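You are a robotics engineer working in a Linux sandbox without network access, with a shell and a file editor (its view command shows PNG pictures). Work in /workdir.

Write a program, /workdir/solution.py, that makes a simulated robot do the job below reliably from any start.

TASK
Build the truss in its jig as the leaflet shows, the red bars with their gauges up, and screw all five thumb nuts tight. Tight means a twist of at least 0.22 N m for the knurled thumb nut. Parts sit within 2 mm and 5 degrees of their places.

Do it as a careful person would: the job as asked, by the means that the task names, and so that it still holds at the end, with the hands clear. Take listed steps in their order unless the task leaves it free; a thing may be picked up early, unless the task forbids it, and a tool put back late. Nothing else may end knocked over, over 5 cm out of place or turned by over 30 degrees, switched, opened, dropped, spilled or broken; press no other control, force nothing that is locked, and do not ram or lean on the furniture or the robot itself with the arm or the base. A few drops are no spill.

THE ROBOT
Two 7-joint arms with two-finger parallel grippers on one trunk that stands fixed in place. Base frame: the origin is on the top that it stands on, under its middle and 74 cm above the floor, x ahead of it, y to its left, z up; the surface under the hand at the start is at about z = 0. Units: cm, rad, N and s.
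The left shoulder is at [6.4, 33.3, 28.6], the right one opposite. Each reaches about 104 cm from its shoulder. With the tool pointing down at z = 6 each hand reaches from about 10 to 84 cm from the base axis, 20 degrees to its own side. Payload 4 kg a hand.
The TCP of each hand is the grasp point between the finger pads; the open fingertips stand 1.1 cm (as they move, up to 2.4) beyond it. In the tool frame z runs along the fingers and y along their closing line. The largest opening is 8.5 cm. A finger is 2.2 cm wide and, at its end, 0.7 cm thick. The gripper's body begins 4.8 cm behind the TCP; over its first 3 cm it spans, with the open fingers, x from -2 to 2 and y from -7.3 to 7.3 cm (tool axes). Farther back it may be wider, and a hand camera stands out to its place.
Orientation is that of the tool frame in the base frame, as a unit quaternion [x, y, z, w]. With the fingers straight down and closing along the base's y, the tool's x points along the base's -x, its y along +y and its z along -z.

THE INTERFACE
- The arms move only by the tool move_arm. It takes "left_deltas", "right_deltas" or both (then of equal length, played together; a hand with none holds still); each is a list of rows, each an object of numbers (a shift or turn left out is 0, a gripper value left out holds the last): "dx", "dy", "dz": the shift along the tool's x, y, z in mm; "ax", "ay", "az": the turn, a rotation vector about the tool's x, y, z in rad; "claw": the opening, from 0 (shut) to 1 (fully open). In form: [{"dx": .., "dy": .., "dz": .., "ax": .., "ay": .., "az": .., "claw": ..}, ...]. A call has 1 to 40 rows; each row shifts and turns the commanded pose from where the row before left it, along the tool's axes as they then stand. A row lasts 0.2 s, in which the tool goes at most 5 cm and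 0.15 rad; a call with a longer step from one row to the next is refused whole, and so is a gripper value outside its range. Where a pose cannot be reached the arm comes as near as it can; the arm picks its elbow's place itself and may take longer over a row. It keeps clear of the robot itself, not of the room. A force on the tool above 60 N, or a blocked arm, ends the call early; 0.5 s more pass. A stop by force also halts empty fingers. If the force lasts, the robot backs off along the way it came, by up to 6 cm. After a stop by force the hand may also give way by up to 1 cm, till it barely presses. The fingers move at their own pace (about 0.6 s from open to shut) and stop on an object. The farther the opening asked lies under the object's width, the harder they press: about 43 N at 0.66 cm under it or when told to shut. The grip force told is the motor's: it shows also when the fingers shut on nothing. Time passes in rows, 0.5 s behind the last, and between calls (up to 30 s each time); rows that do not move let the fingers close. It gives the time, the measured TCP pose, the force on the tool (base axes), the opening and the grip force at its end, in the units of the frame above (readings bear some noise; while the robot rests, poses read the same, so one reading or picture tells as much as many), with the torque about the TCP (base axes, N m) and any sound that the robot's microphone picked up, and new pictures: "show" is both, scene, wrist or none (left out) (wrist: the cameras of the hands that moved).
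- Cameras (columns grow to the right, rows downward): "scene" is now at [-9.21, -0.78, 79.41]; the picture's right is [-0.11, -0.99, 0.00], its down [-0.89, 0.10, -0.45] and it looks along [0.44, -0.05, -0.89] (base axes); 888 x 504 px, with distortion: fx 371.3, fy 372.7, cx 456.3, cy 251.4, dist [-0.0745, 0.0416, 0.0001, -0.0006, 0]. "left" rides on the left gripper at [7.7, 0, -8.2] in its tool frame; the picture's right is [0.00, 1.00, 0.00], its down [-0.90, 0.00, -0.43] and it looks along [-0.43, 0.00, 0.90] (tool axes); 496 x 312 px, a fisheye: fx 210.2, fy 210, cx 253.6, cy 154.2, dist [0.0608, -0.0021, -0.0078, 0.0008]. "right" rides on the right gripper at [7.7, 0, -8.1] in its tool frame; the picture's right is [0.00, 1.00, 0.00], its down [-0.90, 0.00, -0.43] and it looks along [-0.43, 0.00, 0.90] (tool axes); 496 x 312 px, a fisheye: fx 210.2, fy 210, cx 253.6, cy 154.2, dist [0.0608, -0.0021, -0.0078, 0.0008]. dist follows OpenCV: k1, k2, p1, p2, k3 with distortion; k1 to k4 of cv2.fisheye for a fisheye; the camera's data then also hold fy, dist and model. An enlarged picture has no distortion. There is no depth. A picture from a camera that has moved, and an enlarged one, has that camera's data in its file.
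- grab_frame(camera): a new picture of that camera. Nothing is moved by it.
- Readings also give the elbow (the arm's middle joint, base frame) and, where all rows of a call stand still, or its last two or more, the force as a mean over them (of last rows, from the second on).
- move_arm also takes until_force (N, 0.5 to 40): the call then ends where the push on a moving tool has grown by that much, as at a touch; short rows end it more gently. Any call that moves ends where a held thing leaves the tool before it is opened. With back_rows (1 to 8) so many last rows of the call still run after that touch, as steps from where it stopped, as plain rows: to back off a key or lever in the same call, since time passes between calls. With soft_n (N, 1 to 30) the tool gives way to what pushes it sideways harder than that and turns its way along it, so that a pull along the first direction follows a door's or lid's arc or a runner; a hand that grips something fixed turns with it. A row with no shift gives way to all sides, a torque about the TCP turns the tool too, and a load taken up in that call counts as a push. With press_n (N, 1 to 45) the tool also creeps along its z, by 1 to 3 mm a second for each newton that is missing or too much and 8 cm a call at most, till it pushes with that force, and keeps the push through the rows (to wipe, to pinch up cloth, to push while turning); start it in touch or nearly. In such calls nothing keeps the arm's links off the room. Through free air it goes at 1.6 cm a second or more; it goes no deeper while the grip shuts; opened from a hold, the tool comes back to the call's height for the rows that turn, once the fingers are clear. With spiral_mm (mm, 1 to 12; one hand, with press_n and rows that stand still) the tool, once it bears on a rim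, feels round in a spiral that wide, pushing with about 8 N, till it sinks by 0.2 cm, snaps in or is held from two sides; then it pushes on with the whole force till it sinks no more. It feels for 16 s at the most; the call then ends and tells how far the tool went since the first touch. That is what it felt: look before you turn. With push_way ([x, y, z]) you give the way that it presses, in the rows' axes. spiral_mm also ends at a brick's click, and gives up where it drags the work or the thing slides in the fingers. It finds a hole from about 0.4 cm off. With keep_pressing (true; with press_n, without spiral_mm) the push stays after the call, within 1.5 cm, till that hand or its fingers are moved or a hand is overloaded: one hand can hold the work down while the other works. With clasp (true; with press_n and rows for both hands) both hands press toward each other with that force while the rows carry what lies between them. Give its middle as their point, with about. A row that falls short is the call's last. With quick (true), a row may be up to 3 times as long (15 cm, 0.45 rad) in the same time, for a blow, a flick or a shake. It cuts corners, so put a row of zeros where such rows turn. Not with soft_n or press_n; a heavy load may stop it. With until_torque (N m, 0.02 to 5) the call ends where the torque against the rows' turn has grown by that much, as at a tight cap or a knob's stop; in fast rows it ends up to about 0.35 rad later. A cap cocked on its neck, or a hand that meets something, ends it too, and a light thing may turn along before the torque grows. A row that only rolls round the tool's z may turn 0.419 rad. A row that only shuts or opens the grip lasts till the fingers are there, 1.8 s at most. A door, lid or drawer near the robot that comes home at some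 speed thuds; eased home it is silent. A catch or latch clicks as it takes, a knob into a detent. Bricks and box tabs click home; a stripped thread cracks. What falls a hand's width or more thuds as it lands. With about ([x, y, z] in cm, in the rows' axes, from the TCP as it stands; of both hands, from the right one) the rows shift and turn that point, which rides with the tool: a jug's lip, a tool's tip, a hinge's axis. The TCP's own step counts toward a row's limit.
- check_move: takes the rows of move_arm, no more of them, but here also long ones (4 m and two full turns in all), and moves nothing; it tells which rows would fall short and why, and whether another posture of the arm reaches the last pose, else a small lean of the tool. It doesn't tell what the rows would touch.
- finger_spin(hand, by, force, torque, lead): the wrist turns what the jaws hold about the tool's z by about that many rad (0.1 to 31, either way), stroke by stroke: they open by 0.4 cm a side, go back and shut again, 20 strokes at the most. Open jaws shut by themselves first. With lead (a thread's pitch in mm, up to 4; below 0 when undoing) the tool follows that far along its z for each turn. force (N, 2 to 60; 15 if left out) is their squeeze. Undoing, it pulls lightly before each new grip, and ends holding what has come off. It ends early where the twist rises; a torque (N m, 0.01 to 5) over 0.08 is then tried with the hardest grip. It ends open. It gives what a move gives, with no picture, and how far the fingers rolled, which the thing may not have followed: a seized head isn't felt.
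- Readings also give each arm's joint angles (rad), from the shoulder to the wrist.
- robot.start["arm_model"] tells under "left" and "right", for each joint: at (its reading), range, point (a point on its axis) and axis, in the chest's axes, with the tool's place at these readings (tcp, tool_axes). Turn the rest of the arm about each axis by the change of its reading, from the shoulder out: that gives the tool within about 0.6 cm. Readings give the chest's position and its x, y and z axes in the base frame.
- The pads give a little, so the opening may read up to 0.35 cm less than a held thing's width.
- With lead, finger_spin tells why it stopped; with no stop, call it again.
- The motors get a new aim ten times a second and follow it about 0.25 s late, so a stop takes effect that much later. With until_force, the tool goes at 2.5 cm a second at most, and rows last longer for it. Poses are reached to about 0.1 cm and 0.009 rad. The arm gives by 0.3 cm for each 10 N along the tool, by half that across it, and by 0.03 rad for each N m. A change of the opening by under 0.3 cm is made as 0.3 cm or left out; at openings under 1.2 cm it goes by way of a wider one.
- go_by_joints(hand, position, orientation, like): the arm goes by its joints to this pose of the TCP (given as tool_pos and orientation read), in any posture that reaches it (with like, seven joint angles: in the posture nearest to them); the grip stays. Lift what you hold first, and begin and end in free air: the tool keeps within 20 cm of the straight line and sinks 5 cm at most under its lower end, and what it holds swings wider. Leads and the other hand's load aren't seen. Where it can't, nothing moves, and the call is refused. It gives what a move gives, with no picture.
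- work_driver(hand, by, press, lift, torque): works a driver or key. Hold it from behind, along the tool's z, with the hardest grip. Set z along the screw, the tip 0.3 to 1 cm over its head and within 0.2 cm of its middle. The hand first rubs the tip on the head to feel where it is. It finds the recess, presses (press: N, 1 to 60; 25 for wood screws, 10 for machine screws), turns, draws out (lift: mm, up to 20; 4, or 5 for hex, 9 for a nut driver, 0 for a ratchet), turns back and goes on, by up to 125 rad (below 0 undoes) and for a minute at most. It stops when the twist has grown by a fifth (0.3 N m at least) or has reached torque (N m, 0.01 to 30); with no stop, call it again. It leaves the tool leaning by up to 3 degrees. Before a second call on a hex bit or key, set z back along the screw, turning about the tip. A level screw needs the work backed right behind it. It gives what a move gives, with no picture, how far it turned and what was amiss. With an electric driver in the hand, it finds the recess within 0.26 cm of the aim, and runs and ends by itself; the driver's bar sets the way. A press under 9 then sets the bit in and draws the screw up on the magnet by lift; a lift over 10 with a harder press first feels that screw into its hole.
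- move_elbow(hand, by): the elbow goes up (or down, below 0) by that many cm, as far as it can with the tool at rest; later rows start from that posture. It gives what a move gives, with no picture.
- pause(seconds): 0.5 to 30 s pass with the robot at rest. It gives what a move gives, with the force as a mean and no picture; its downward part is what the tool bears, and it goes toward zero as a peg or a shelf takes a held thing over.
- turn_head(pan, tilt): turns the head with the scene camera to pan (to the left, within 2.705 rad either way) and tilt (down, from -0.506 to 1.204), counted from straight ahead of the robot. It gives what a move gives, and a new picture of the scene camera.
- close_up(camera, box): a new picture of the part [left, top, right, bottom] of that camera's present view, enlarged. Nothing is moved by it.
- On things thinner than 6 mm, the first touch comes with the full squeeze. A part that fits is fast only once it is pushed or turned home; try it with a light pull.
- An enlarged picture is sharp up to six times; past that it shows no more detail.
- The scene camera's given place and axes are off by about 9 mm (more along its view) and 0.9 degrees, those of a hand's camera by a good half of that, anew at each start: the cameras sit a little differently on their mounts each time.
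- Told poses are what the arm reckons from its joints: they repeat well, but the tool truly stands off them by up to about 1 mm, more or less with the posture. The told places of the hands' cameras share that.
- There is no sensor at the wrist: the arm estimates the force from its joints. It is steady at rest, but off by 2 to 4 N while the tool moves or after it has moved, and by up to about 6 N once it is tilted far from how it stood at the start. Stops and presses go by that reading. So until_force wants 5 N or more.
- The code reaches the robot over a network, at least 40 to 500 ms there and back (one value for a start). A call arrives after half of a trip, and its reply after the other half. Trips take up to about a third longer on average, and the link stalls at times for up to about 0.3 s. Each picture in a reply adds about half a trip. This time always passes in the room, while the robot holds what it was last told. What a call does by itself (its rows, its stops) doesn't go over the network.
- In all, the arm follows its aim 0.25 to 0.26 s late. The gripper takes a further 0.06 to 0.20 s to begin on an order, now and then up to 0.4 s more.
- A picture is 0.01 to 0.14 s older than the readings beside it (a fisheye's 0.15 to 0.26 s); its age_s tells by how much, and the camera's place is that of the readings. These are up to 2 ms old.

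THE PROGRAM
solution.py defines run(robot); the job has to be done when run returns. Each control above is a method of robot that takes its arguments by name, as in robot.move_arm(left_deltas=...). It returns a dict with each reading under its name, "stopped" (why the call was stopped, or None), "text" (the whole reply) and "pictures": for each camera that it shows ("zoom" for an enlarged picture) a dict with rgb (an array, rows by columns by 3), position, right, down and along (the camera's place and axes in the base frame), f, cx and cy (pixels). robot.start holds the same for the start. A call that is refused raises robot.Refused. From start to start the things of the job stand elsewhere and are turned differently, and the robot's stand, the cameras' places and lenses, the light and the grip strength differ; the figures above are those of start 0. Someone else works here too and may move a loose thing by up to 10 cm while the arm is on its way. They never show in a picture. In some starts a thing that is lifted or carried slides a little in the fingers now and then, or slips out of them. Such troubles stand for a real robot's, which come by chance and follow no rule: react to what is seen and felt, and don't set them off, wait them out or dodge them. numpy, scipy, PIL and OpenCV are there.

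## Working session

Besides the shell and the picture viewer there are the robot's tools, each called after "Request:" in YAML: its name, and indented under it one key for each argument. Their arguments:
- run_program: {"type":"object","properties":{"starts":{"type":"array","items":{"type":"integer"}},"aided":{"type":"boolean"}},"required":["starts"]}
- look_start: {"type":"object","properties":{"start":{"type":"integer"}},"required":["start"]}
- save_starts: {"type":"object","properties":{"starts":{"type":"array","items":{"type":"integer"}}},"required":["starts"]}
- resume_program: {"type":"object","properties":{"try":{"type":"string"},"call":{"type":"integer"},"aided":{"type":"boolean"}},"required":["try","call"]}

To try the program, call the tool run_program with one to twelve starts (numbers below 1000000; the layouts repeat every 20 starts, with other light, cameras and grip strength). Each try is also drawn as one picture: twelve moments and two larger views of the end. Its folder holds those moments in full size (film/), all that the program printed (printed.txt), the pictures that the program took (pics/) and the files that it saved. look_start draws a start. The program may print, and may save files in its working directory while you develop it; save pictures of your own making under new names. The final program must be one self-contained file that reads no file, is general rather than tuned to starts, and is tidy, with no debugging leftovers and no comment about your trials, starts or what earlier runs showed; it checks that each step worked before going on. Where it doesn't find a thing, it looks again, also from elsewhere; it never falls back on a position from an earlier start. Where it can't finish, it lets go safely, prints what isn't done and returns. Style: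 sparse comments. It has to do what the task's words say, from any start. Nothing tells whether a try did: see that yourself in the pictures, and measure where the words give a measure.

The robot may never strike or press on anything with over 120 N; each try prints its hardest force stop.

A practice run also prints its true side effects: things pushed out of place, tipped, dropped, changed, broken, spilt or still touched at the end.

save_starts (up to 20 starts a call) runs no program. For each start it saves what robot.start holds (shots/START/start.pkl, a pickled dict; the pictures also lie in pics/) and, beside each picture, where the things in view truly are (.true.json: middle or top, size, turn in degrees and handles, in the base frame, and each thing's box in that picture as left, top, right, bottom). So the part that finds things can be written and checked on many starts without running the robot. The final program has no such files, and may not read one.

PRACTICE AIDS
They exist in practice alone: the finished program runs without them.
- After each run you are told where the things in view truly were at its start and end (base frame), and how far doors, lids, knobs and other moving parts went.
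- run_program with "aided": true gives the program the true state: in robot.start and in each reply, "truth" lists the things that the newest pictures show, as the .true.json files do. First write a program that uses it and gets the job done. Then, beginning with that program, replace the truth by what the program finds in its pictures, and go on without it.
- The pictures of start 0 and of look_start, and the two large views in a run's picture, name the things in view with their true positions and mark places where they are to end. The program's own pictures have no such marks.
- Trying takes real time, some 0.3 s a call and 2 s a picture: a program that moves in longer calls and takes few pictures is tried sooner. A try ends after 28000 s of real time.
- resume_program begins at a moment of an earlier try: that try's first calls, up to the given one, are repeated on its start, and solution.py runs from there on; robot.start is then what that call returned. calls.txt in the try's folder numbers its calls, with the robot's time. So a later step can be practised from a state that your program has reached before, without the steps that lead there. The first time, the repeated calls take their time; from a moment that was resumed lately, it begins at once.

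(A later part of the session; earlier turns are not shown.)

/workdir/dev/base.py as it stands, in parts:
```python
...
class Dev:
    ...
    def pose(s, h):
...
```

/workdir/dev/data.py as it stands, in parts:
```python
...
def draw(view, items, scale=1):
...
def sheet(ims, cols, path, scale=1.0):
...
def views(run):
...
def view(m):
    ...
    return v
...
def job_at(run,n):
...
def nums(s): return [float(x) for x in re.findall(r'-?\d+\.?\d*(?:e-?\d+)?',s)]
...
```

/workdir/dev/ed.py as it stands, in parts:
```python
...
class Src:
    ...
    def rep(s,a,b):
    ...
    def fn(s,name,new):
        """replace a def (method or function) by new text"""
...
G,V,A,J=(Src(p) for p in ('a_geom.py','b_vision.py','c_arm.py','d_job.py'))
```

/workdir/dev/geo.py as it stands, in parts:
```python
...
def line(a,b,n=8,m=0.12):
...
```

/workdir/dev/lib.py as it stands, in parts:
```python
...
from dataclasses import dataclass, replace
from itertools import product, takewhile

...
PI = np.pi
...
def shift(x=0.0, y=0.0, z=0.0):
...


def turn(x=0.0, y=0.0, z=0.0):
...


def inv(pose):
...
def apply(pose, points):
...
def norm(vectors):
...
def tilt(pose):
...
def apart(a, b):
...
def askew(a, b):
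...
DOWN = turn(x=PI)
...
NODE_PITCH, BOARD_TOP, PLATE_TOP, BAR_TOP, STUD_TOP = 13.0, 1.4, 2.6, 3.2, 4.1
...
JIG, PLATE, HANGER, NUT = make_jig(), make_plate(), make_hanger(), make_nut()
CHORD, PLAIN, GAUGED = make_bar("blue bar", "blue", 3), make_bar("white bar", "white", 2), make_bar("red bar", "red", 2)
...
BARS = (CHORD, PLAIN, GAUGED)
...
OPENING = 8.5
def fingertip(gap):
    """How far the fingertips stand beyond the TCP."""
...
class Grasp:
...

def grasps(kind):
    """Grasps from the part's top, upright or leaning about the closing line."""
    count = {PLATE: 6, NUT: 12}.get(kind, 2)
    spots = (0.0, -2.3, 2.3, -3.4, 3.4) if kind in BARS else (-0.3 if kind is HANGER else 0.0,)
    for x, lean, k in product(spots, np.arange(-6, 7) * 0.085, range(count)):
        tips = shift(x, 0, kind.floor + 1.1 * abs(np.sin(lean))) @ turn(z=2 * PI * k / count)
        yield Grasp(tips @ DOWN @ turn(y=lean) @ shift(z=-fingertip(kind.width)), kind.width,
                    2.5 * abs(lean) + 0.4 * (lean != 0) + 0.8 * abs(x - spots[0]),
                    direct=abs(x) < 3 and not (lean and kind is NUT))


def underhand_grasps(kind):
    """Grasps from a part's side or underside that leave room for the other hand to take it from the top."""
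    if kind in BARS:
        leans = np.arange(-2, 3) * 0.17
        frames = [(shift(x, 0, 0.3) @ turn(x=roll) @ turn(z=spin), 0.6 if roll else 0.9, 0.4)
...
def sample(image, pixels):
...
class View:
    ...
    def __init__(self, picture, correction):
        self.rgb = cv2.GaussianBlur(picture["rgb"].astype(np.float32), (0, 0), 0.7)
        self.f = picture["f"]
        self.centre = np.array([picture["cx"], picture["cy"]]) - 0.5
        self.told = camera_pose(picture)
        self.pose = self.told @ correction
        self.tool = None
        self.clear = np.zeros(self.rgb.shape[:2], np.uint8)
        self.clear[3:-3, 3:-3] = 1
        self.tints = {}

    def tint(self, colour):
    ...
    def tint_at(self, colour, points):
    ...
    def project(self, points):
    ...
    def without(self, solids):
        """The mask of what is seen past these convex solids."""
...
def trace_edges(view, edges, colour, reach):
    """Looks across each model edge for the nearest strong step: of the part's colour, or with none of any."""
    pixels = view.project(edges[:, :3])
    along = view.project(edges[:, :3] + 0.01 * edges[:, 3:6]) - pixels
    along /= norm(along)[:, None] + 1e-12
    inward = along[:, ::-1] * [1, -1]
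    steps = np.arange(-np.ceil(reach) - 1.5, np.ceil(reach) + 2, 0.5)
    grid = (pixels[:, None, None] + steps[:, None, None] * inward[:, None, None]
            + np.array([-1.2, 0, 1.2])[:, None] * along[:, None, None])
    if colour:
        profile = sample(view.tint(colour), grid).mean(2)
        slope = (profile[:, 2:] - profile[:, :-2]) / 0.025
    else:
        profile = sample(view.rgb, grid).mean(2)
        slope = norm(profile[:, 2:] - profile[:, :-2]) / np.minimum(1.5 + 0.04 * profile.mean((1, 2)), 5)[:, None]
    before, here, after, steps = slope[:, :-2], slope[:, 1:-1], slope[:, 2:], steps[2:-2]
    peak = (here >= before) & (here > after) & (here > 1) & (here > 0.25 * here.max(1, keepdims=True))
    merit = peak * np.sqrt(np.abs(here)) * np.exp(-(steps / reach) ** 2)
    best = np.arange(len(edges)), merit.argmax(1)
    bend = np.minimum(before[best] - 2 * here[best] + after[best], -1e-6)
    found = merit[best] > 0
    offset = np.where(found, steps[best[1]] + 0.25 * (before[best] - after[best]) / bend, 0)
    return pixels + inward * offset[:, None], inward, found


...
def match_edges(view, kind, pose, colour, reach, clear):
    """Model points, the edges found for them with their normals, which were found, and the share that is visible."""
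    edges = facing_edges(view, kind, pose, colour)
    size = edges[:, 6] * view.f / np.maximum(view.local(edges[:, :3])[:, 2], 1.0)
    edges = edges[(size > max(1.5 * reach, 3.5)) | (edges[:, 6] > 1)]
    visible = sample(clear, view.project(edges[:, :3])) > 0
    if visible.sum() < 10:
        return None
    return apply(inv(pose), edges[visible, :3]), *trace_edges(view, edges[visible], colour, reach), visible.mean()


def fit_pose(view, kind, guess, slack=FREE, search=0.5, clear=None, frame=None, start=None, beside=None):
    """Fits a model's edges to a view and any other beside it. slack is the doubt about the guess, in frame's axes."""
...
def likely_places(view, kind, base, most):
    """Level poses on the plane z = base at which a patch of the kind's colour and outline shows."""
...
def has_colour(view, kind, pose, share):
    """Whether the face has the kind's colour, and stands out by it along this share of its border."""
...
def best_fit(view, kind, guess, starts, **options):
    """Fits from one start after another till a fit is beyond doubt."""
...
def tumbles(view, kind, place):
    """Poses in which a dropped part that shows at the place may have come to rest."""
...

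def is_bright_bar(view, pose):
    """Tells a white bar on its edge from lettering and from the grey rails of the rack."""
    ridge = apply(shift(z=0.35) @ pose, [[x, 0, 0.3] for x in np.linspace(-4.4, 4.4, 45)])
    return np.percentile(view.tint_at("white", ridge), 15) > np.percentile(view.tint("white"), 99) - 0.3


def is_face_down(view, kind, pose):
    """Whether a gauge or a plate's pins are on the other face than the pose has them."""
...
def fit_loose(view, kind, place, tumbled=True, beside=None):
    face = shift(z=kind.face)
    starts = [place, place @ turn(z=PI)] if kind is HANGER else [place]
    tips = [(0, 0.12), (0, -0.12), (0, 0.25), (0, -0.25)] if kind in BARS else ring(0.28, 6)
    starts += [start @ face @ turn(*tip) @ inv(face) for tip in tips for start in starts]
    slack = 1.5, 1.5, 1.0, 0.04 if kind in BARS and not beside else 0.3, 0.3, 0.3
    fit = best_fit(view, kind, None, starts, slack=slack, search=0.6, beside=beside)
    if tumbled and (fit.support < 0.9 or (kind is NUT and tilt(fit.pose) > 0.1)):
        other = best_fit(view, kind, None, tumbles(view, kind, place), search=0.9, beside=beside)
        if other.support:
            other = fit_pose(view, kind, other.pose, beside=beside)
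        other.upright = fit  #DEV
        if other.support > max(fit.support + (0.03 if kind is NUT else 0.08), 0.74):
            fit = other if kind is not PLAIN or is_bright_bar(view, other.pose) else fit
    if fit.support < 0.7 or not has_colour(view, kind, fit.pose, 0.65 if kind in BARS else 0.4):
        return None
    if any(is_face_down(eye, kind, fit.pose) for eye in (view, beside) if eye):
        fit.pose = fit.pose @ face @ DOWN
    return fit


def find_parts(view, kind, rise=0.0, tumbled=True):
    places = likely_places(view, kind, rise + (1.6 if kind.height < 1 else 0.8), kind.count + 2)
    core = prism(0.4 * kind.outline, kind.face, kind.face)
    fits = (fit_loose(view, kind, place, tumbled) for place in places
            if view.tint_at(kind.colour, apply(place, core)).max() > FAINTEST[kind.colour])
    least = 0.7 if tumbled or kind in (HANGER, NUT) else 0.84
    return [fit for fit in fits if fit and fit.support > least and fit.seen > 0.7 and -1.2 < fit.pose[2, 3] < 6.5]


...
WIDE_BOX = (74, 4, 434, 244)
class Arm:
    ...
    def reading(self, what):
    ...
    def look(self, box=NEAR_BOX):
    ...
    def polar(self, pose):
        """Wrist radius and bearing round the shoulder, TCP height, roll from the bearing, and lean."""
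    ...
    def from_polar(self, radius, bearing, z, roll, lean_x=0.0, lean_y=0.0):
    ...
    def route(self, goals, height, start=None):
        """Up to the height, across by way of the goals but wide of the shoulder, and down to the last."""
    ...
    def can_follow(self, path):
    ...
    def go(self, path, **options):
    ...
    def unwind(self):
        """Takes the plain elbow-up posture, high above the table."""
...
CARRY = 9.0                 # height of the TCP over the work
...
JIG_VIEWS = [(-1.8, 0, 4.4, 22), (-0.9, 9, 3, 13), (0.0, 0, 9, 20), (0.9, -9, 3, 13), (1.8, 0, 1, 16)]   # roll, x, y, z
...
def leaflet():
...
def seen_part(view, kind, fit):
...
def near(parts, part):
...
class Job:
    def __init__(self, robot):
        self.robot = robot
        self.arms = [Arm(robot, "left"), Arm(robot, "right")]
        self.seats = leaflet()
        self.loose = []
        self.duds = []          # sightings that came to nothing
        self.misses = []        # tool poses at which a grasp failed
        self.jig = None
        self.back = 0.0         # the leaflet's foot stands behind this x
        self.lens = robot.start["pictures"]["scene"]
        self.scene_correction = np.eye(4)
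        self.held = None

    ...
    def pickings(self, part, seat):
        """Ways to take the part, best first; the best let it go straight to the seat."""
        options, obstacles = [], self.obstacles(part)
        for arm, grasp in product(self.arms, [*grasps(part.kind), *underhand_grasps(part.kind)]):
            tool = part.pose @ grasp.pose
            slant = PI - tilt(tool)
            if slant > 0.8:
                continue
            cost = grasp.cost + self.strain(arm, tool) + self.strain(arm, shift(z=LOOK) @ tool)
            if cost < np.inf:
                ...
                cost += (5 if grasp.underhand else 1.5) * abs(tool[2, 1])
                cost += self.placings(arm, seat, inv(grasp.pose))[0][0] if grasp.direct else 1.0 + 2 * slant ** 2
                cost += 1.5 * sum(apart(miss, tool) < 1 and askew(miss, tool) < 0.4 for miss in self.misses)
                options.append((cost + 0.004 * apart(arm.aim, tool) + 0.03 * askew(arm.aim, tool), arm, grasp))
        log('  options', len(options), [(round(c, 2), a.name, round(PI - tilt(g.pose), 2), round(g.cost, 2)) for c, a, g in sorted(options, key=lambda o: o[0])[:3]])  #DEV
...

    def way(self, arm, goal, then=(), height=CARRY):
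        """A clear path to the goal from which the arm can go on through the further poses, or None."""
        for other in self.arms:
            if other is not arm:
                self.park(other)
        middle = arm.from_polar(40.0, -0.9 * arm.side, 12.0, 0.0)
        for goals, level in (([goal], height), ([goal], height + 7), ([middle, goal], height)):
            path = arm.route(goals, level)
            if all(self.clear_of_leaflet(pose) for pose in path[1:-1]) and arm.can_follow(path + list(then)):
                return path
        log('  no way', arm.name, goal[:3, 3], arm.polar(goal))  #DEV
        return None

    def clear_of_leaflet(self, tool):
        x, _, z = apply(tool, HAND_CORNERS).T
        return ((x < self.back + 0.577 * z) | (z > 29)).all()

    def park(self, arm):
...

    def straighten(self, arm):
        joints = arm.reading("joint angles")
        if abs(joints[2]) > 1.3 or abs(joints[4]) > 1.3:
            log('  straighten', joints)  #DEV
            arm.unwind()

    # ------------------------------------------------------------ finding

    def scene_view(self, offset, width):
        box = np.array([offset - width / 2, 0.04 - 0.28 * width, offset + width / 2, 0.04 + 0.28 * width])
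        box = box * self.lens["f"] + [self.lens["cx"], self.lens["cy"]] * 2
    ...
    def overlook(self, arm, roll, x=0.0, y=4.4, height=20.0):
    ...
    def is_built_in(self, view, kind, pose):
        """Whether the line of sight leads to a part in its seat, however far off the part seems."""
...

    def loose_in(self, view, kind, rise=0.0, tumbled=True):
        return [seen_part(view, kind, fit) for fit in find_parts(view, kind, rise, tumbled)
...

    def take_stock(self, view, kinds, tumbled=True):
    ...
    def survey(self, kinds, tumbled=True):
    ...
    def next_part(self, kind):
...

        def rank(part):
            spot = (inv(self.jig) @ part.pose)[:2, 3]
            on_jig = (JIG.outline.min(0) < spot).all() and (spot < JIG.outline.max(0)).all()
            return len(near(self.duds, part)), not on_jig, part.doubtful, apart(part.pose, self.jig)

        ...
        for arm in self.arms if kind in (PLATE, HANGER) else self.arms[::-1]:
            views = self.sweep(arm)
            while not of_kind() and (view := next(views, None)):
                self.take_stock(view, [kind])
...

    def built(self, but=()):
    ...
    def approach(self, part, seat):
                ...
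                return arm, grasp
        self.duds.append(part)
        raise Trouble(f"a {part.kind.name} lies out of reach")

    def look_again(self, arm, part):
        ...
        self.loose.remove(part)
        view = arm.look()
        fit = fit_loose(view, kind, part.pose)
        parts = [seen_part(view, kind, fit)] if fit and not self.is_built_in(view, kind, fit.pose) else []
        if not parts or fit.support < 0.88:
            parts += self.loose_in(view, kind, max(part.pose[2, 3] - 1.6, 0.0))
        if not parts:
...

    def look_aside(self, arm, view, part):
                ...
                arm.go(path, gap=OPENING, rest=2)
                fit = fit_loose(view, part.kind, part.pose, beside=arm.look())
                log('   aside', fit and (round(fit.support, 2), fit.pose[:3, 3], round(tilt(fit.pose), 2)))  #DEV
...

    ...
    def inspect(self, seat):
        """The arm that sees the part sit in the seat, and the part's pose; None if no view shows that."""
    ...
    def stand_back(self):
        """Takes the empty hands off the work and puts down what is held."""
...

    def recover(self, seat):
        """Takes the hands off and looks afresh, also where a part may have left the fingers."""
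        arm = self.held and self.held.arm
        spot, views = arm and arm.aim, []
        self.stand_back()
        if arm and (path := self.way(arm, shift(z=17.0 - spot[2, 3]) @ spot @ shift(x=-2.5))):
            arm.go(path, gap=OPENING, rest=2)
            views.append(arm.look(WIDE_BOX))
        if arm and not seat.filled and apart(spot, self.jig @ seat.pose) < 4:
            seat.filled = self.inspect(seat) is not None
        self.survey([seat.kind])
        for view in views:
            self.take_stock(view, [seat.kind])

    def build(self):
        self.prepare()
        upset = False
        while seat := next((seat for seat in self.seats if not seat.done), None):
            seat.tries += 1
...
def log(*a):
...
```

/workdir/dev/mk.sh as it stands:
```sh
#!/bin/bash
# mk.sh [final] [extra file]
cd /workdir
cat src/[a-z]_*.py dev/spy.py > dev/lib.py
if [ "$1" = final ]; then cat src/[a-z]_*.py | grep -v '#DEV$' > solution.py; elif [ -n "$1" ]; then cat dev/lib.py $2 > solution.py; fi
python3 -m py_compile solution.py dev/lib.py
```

View /workdir/v/a.png

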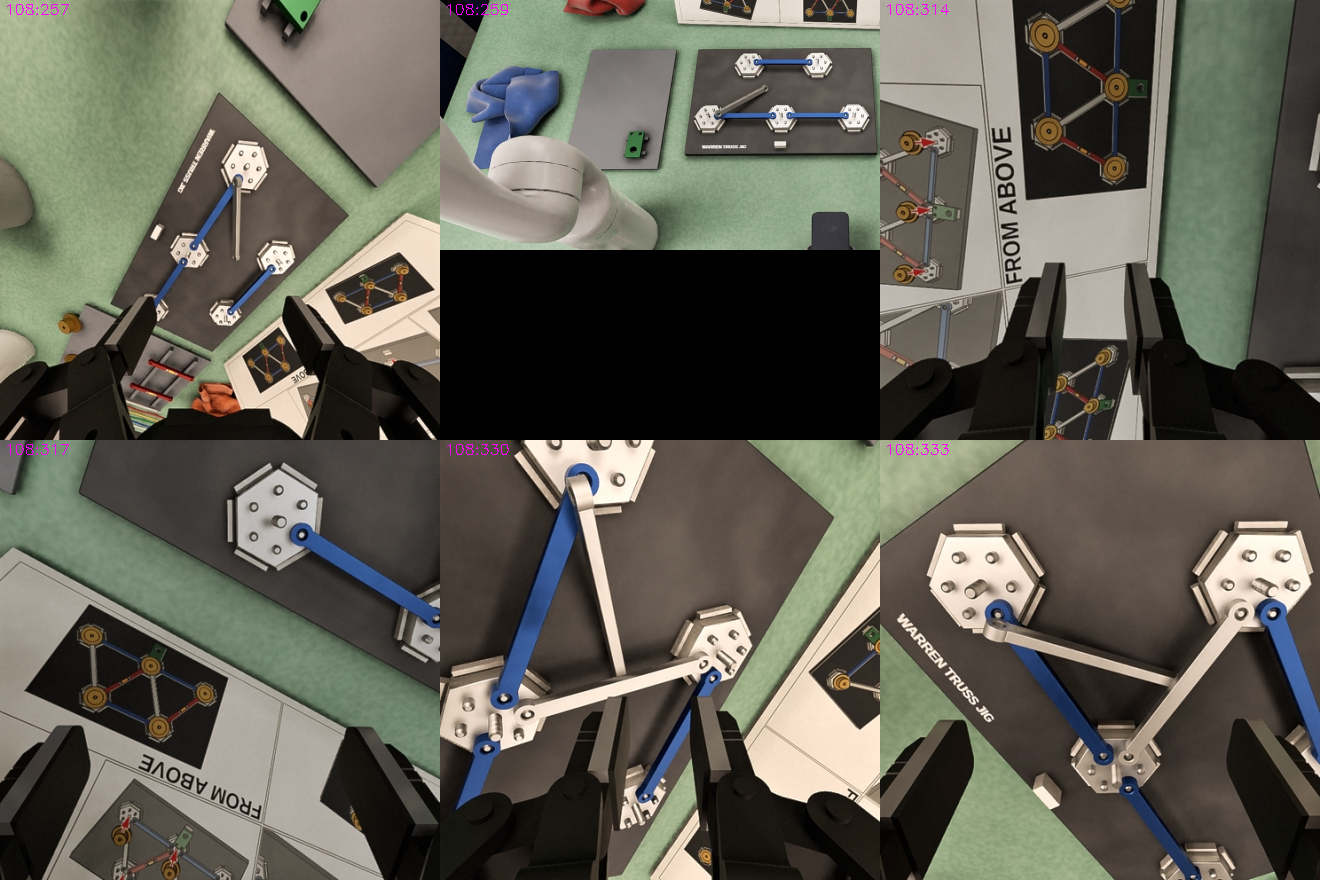

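```bash
cd /workdir/runs; grep -n "SABOT\|TROUBLE\|seat 17" 016_start111/log.txt | tail -28 | head -8;  awk '/seat 17/{p=1} p' 016_start111/log.txt | grep -v "  jig \|  plate \|level" | cut -c1-290 | head -14; grep -h "set down\|grip " 016_start111/log.txt | tail -4; cd ../dev;  cat > t.py <<'E'
from data import *
V=views('016_start108')
for n in (257,259):
    v=view(V[n]); k=PLAIN
    for rise in (0,2):
      for pl in likely_places(v,k,1.6+rise,8):
        if norm(pl[:2,3]-(29.5,15.6))>4: print('  other',pl[:2,3]); continue
        o=best_fit(v,k,None,tumbles(v,k,pl),search=0.9); u=fit_pose(v,k,pl,(1.5,1.5,1,.04,.3,.3),.6)
        ridge=apply(shift(z=0.35)@o.pose,[[x,0,.3] for x in np.linspace(-4.4,4.4,45)])
        print(n,pl[:3,3],'up',round(u.support,2),has_colour(v,k,u.pose,.65),'tum',round(o.support,2),o.pose[:3,3],round(tilt(o.pose),2),has_colour(v,k,o.pose,.65),np.percentile(v.tint_at('white',ridge),[15,50]),np.percentile(v.tint('white'),99),np.median(sample(v.rgb,v.project(ridge)),0))
E
python3 t.py
```

```text
353:503/881 SABOTAGE slip 14 thumb nut [19.08 -2.45  9.1 ]
354:503/881 TROUBLE sabotage
383:539/946 SABOTAGE toss 15 thumb nut [30.84 -1.73 10.1 ]
384:539/946 TROUBLE sabotage
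656:764/1097 seat 17 thumb nut
677:785/1122 TROUBLE the thumb nut cannot be brought to its place in this grip
689:800/1134 seat 17 thumb nut
710:820/1160 TROUBLE the thumb nut cannot be brought to its place in this grip
764/1097 seat 17 thumb nut
764/1097   options 73 [(1.27, 'right', 0.0, 0.0), (1.43, 'right', 0.0, 0.0), (1.53, 'right', 0.0, 0.0)]
764/1097   straighten [1.555, -0.073, 2.367, 1.827, 0.052, 1.264, -0.005]
770/1117    look 1.0 [ 27.259 -38.023   0.616] [ 0.159 -0.22   0.027] [-0.01   0.003  0.   ] 0.312
773/1122   grip right 2.64 17.8 [-0.049  0.031 -0.017] [-1.1, -1.3, 2.2] [2.129, -0.606, 2.758, 2.48, -0.117, 0.283, -0.763]
774/1122    check: right hand would fall short: row 7, 8 (row 7: joint 1 at its end (1 is at the shoulder); short by 7.8 cm and 0.367 rad; another posture of the arm reaches the last pose)
775/1122    check: right hand would fall short: row 7, 8, 9 (row 7: joint 1 at its end (1 is at the shoulder); short by 5.9 cm and 0.279 rad; another posture of the arm reaches the last pose)
776/1122    check: right hand would fall short: row 7, 8, 9 (row 7: joint 1 at its end (1 is at the shoulder); short by 4.8 cm and 0.175 rad; another posture of the arm reaches the last pose)
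776/1122   no way right [32.358  0.978  9.094] [43.017  0.911  9.094  0.635 -0.    -0.   ]
777/1122    check: right hand would fall short: row 7, 8 (row 7: joint 1 at its end (1 is at the shoulder); short by 7.6 cm and 0.401 rad; another posture of the arm reaches the last pose)
778/1122    check: right hand would fall short: row 7, 8, 9 (row 7: joint 1 at its end (1 is at the shoulder); short by 5.6 cm and 0.314 rad; another posture of the arm reaches the last pose)
779/1122    check: right hand would fall short: row 7, 8, 9, 10 (row 7: joint 1 at its end (1 is at the shoulder); short by 4.8 cm and 0.175 rad; another posture of the arm reaches the last pose)
779/1122   no way right [33.319  1.144  9.094] [43.743  0.896  9.094  1.043 -0.    -0.   ]
780/1122    check: right hand would fall short: row 7, 8 (row 7: joint 1 at its end (1 is at the shoulder); short by 7.8 cm and 0.471 rad; another posture of the arm reaches the last pose)
1123/1502   grip right 2.64 17.5 [-0.041  0.004  0.005] [-0.5, -1.6, 0.3] [2.143, -0.614, 2.737, 2.457, -0.058, 0.293, -0.965]
1142/1507    set down [ 28.111 -38.1     0.55 ] 0.31
1158/1540   grip right 2.64 21.4 [-0.057  0.008 -0.007] [-0.6, 0.1, 0.3] [2.169, -0.602, 2.758, 2.461, -0.089, 0.286, -0.897]
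1177/1545    set down [ 28.205 -38.112   0.601] 0.29
257 [29.687 16.087  1.6  ] up 0.87 False tum 0.93 [29.637 15.778  1.856] 1.4 True [5.115 5.151] 5.4263225 [191.714 171.967 152.649]
  other [46.487 -0.713]
  other [34.887 -8.113]
  other [21.487 17.087]
  other [23.687 29.887]
  other [38.887 10.887]
  other [48.887 19.887]
  other [34.487 29.887]
  other [44.447 -1.713]
  other [34.247 -5.713]
  other [24.447 28.887]
257 [29.247 16.287  3.6  ] up 0.69 False tum 0.93 [29.592 15.738  2.484] 1.4 True [5.116 5.15 ] 5.4263225 [191.347 171.63  152.513]
  other [21.647 13.687]
  other [44.847  5.087]
  other [46.847 20.087]
  other [32.047 28.887]
259 [30.065 15.796  1.6  ] up 0.62 True tum 0.94 [29.633 15.449  2.733] 1.83 True [4.922 4.949] 5.4699183 [140.551 131.892 122.045]
  other [46.865 -1.004]
  other [21.065 16.796]
  other [47.265  8.396]
  other [48.065 24.396]
259 [27.665 12.596  1.6  ] up 0.35 False tum 0.44 [28.035 12.464  1.776] 0.83 False [4.424 4.445] 5.4699183 [ 72.225  78.156 113.498]
  other [49.065 19.596]
  other [18.665 19.196]
  other [45.318 -3.104]
259 [28.918 15.496  3.6  ] up 0.65 True tum 0.95 [29.288 15.305  3.391] 1.79 True [4.928 4.954] 5.4699183 [140.544 132.154 122.454]
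  other [20.318 16.296]
  other [45.718  4.696]
  other [46.518 23.496]
  other [31.718 67.896]
  other [46.118 13.896]
  other [46.718 67.696]
```

```bash
cd /workdir/dev && export OMP_NUM_THREADS=1 && cat > e.py <<'E'
from ed import *
G.fn('grasps','''
def grasps(kind):
    """Grasps from the part's top, upright or leaning about the closing line."""
    count = {PLATE: 6, NUT: 12}.get(kind, 2)
    spots = [(shift(), kind.width, 0.0)]
    if kind in BARS:
        spots += [(shift(x), kind.width, 0.8 * abs(x)) for x in (-2.3, 2.3, -3.4, 3.4)]
    elif kind is HANGER:
        spots = [(shift(-0.3), kind.width, 0.0)] + [(shift(x), kind.width, 1 + abs(x)) for x in (-2.5, -1.5, 1.5, 2.5)]
        spots += [(shift(y=y) @ turn(z=PI / 2), np.ptp(kind.outline[:, 0]), 2.5 + abs(y)) for y in (0, -1.2, 1.2)]
    for (spot, width, cost), lean, k in product(spots, np.arange(-6, 7) * 0.085, range(count)):
        tips = spot @ shift(z=kind.floor + 1.1 * abs(np.sin(lean))) @ turn(z=2 * PI * k / count)
        yield Grasp(tips @ DOWN @ turn(y=lean) @ shift(z=-fingertip(width)), width,
                    cost + 2.5 * abs(lean) + 0.4 * (lean != 0), direct=cost < 2 and not (lean and kind is NUT))
''')
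V.rep('''        self.clear[3:-3, 3:-3] = 1
''','''        self.clear[3:-3, 3:-3] = 1
        self.clear_below = self.clear   # for what lies lower than the truss
''')
V.rep('''    visible = sample(clear, view.project(edges[:, :3])) > 0
    if visible.sum() < 10:
        return None''','''    pixels = view.project(edges[:, :3])
    visible = sample(clear, pixels) * np.maximum(sample(view.clear_below, pixels), edges[:, 2] > PLATE_TOP) > 0
    if visible.sum() < 10:
        return None''')
V.fn('is_bright_bar','''
def is_lettering(view, pose):
    tint = view.tint_at("white", apply(pose, [[x, 0, 0.3] for x in np.linspace(-4.4, 4.4, 90)]))
    dark = tint < np.median(tint) - 0.15
    return np.count_nonzero(dark[1:] & ~dark[:-1]) > 4
''')
V.rep("fit = other if kind is not PLAIN or is_bright_bar(view, other.pose) else fit","fit = other")
V.rep('''    if any(is_face_down(''','''    if kind is PLAIN and is_lettering(view, fit.pose):
        return None
    if any(is_face_down(''')
V.rep("fit.support > least and fit.seen > 0.7","fit.support > least and fit.seen > 0.6")
J.rep('''        self.misses = []        # tool poses at which a grasp failed''','''        self.misses = []        # poses of the fingertips at which a grasp failed''')
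J.rep('''                cost += 1.5 * sum(apart(miss, tool) < 1 and askew(miss, tool) < 0.4 for miss in self.misses)
''','''                tips = tool @ shift(z=fingertip(grasp.width))
                cost += 3 * sum(apart(miss, tips) < 0.8 and abs(miss[:3, 1] @ tips[:3, 1]) > 0.9 for miss in self.misses)
''')
J.rep('''            self.duds.append(part)
            self.misses.append(tool)
''','''            self.duds += [part] * (part.support < 0.87)
            self.misses.append(tool @ shift(z=fingertip(grasp.width)))
''')
J.fn('way','''
    def way(self, arm, goal, then=(), height=CARRY):
        """A clear path to the goal from which the arm can go on through the further poses, or None."""
        for other in self.arms:
            if other is not arm:
                self.park(other)
        middle = arm.from_polar(40.0, -0.9 * arm.side, 12.0, 0.0)
        for _ in range(2):
            for goals, level in (([goal], height), ([goal], height + 7), ([middle, goal], height)):
                path = arm.route(goals, level)
                if all(self.clear_of_leaflet(pose) for pose in path[1:-1]) and arm.can_follow(path + list(then)):
                    return path
            log('  no way', arm.name, goal[:3, 3], arm.polar(goal))  #DEV
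            if not self.straighten(arm):
                break
        return None
''')
J.fn('straighten','''
    def straighten(self, arm):
        """Unwinds the arm if its elbow has swung far aside; tells whether it had."""
        joints = arm.reading("joint angles")
        twisted = abs(joints[2]) > 1.3 or abs(joints[4]) > 1.3
        if twisted:
            log('  straighten', joints)  #DEV
            arm.unwind()
        return twisted
''')
J.fn('loose_in','''
    def on_jig(self, part):
        spot = (inv(self.jig) @ part.pose)[:2, 3]
        return (JIG.outline.min(0) < spot).all() and (spot < JIG.outline.max(0)).all()

    def under_truss(self, view):
        view.clear_below = view.without(self.built(self.seats[:5]))
        return view

    def loose_among(self, view, kind, fits):
        """The fits as parts, but for seated ones and for the leaflet's white margins."""
        parts = [seen_part(view, kind, fit) for fit in fits if fit and not self.is_built_in(view, kind, fit.pose)]
        return [part for part in parts if not (kind.colour == "white" and part.doubtful and part.pose[0, 3] > self.back)]

    def loose_in(self, view, kind, rise=0.0, tumbled=True):
        return self.loose_among(view, kind, find_parts(self.under_truss(view), kind, rise, tumbled))
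''')
J.rep('''            spot = (inv(self.jig) @ part.pose)[:2, 3]
            on_jig = (JIG.outline.min(0) < spot).all() and (spot < JIG.outline.max(0)).all()
            return len(near(self.duds, part)), not on_jig,''','''            return len(near(self.duds, part)), not self.on_jig(part),''')
J.rep('''        view = arm.look()
        fit = fit_loose(view, kind, part.pose)
        parts = [seen_part(view, kind, fit)] if fit and not self.is_built_in(view, kind, fit.pose) else []
        if not parts or fit.support < 0.88:
''','''        view = self.under_truss(arm.look())
        parts = self.loose_among(view, kind, [fit_loose(view, kind, part.pose)])
        if not parts or parts[0].support < 0.88:
''')
J.rep("beside=arm.look())","beside=self.under_truss(arm.look()))")
J.fn('sweep','''
    def jig_views(self, arm):
        return (view for roll, x, y, _ in JIG_VIEWS[1:4] if (view := self.overlook(arm, roll, x, y, 18.0)))

    def view_from(self, arm, tool):
        if path := self.way(arm, tool):
            arm.go(path, gap=OPENING, rest=2)
            yield arm.look(WIDE_BOX)

    def sweep(self, arm):
        """Hand camera views of the table round the arm's foot."""
        for radius, outward in ((42, -0.8), (29, -0.9), (29, -0.3), (40, 0.3), (29, 0.4), (29, 1.0)):
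            yield from self.view_from(arm, arm.from_polar(radius, outward * arm.side, 21.0, 0.0))
''')
J.rep("            views = self.sweep(arm)\n","            views = chain(self.jig_views(arm), self.sweep(arm))\n")
G.rep("from itertools import product, takewhile","from itertools import chain, product, takewhile")
J.fn('recover','''
    def recover(self, seat):
        """Takes the hands off and looks afresh; a part that has left the fingers is sought on the jig above all."""
        kind, arm = seat.kind, self.held and self.held.arm
        spot = arm and arm.aim
        self.stand_back()
        if not arm:
            return self.survey([kind])
        views = list(self.view_from(arm, shift(z=17.0 - spot[2, 3]) @ spot @ shift(x=-2.5)))
        if not seat.filled and apart(spot, self.jig @ seat.pose) < 4:
            seat.filled = self.inspect(seat) is not None
        self.survey([kind])
        wanted = sum(other.kind is kind and not other.filled for other in self.seats)
        for view in chain(views, self.jig_views(arm)):
            self.take_stock(view, [kind])
            if sum(part.kind is kind and part.support > 0.8 for part in self.loose) >= wanted:
                break
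''')
E
python3 e.py && ./mk.sh && cat > t_aside.py <<'E'
from data import *
ims=[]
for d in sorted(glob.glob(f'/workdir/runs/{sys.argv[1]}_start*')):
    run=d.split('/')[-1]; V=views(run); c=0
    for l in open(d+'/log.txt'):
        w=l.split(); n=int(w[0].split('/')[0])
        if w[1]=='seat': k=leaflet()[int(w[2])].kind
        if w[1]=='look': x=nums(l)[2:]; n0=n
        if w[1]=='aside' and (len(sys.argv)>2 or 'None' in l) and c<3:
            c+=1; j=job_at(run,n); p=np.array(x[1:4]); v=view(V[n0]); b=j.under_truss(view(V[n]))
            P=[q for r in (0,2) for q in j.loose_in(v,k,r) if norm(q.pose[:2,3]-p[:2])<3]
            if not P: print(run,n,k.name,'none',x[:4]); f=None
            else:
                q=max(P,key=lambda q:q.support); f=fit_loose(v,k,q.pose,beside=b)
                print(run,n,k.name,x[0],'now',round(q.support,2),q.pose[:3,3],round(tilt(q.pose),2),'two',f and (round(f.support,2),round(f.seen,2),f.pose[:3,3],round(tilt(f.pose),2)))
            ims+=[cv2.resize(draw(u,[(k,f.pose,(255,0,255))] if f else [],1.5),(330,330),interpolation=cv2.INTER_AREA) for u in (v,b)]
sheet(ims[:16],4,'/workdir/v/a.png')
E
python3 t_aside.py 016
```

```text
016_start105 391 load hanger none [0.71, 36.21, -2.416, 5.418]
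016_start105 420 load hanger none [0.71, 37.033, -2.961, 5.31]
016_start105 616 load hanger 0.74 now 1.0 [35.255 -6.454  1.299] 0.01 two (0.95, 0.8, array([35.313, -6.33 ,  1.387]), 0.05)
016_start108 333 white bar 0.86 now 0.92 [29.738 15.571  1.204] 1.39 two None
016_start108 381 white bar none [0.96, 27.548, 16.967, 0.192]
016_start108 393 white bar none [0.73, 28.019, 15.491, 0.018]
016_start112 205 blue bar 0.8 now 0.8 [35.     9.788  5.476] 1.03 two None
016_start112 319 red bar 0.86 now 0.86 [42.174 16.274  2.766] 0.24 two None
```

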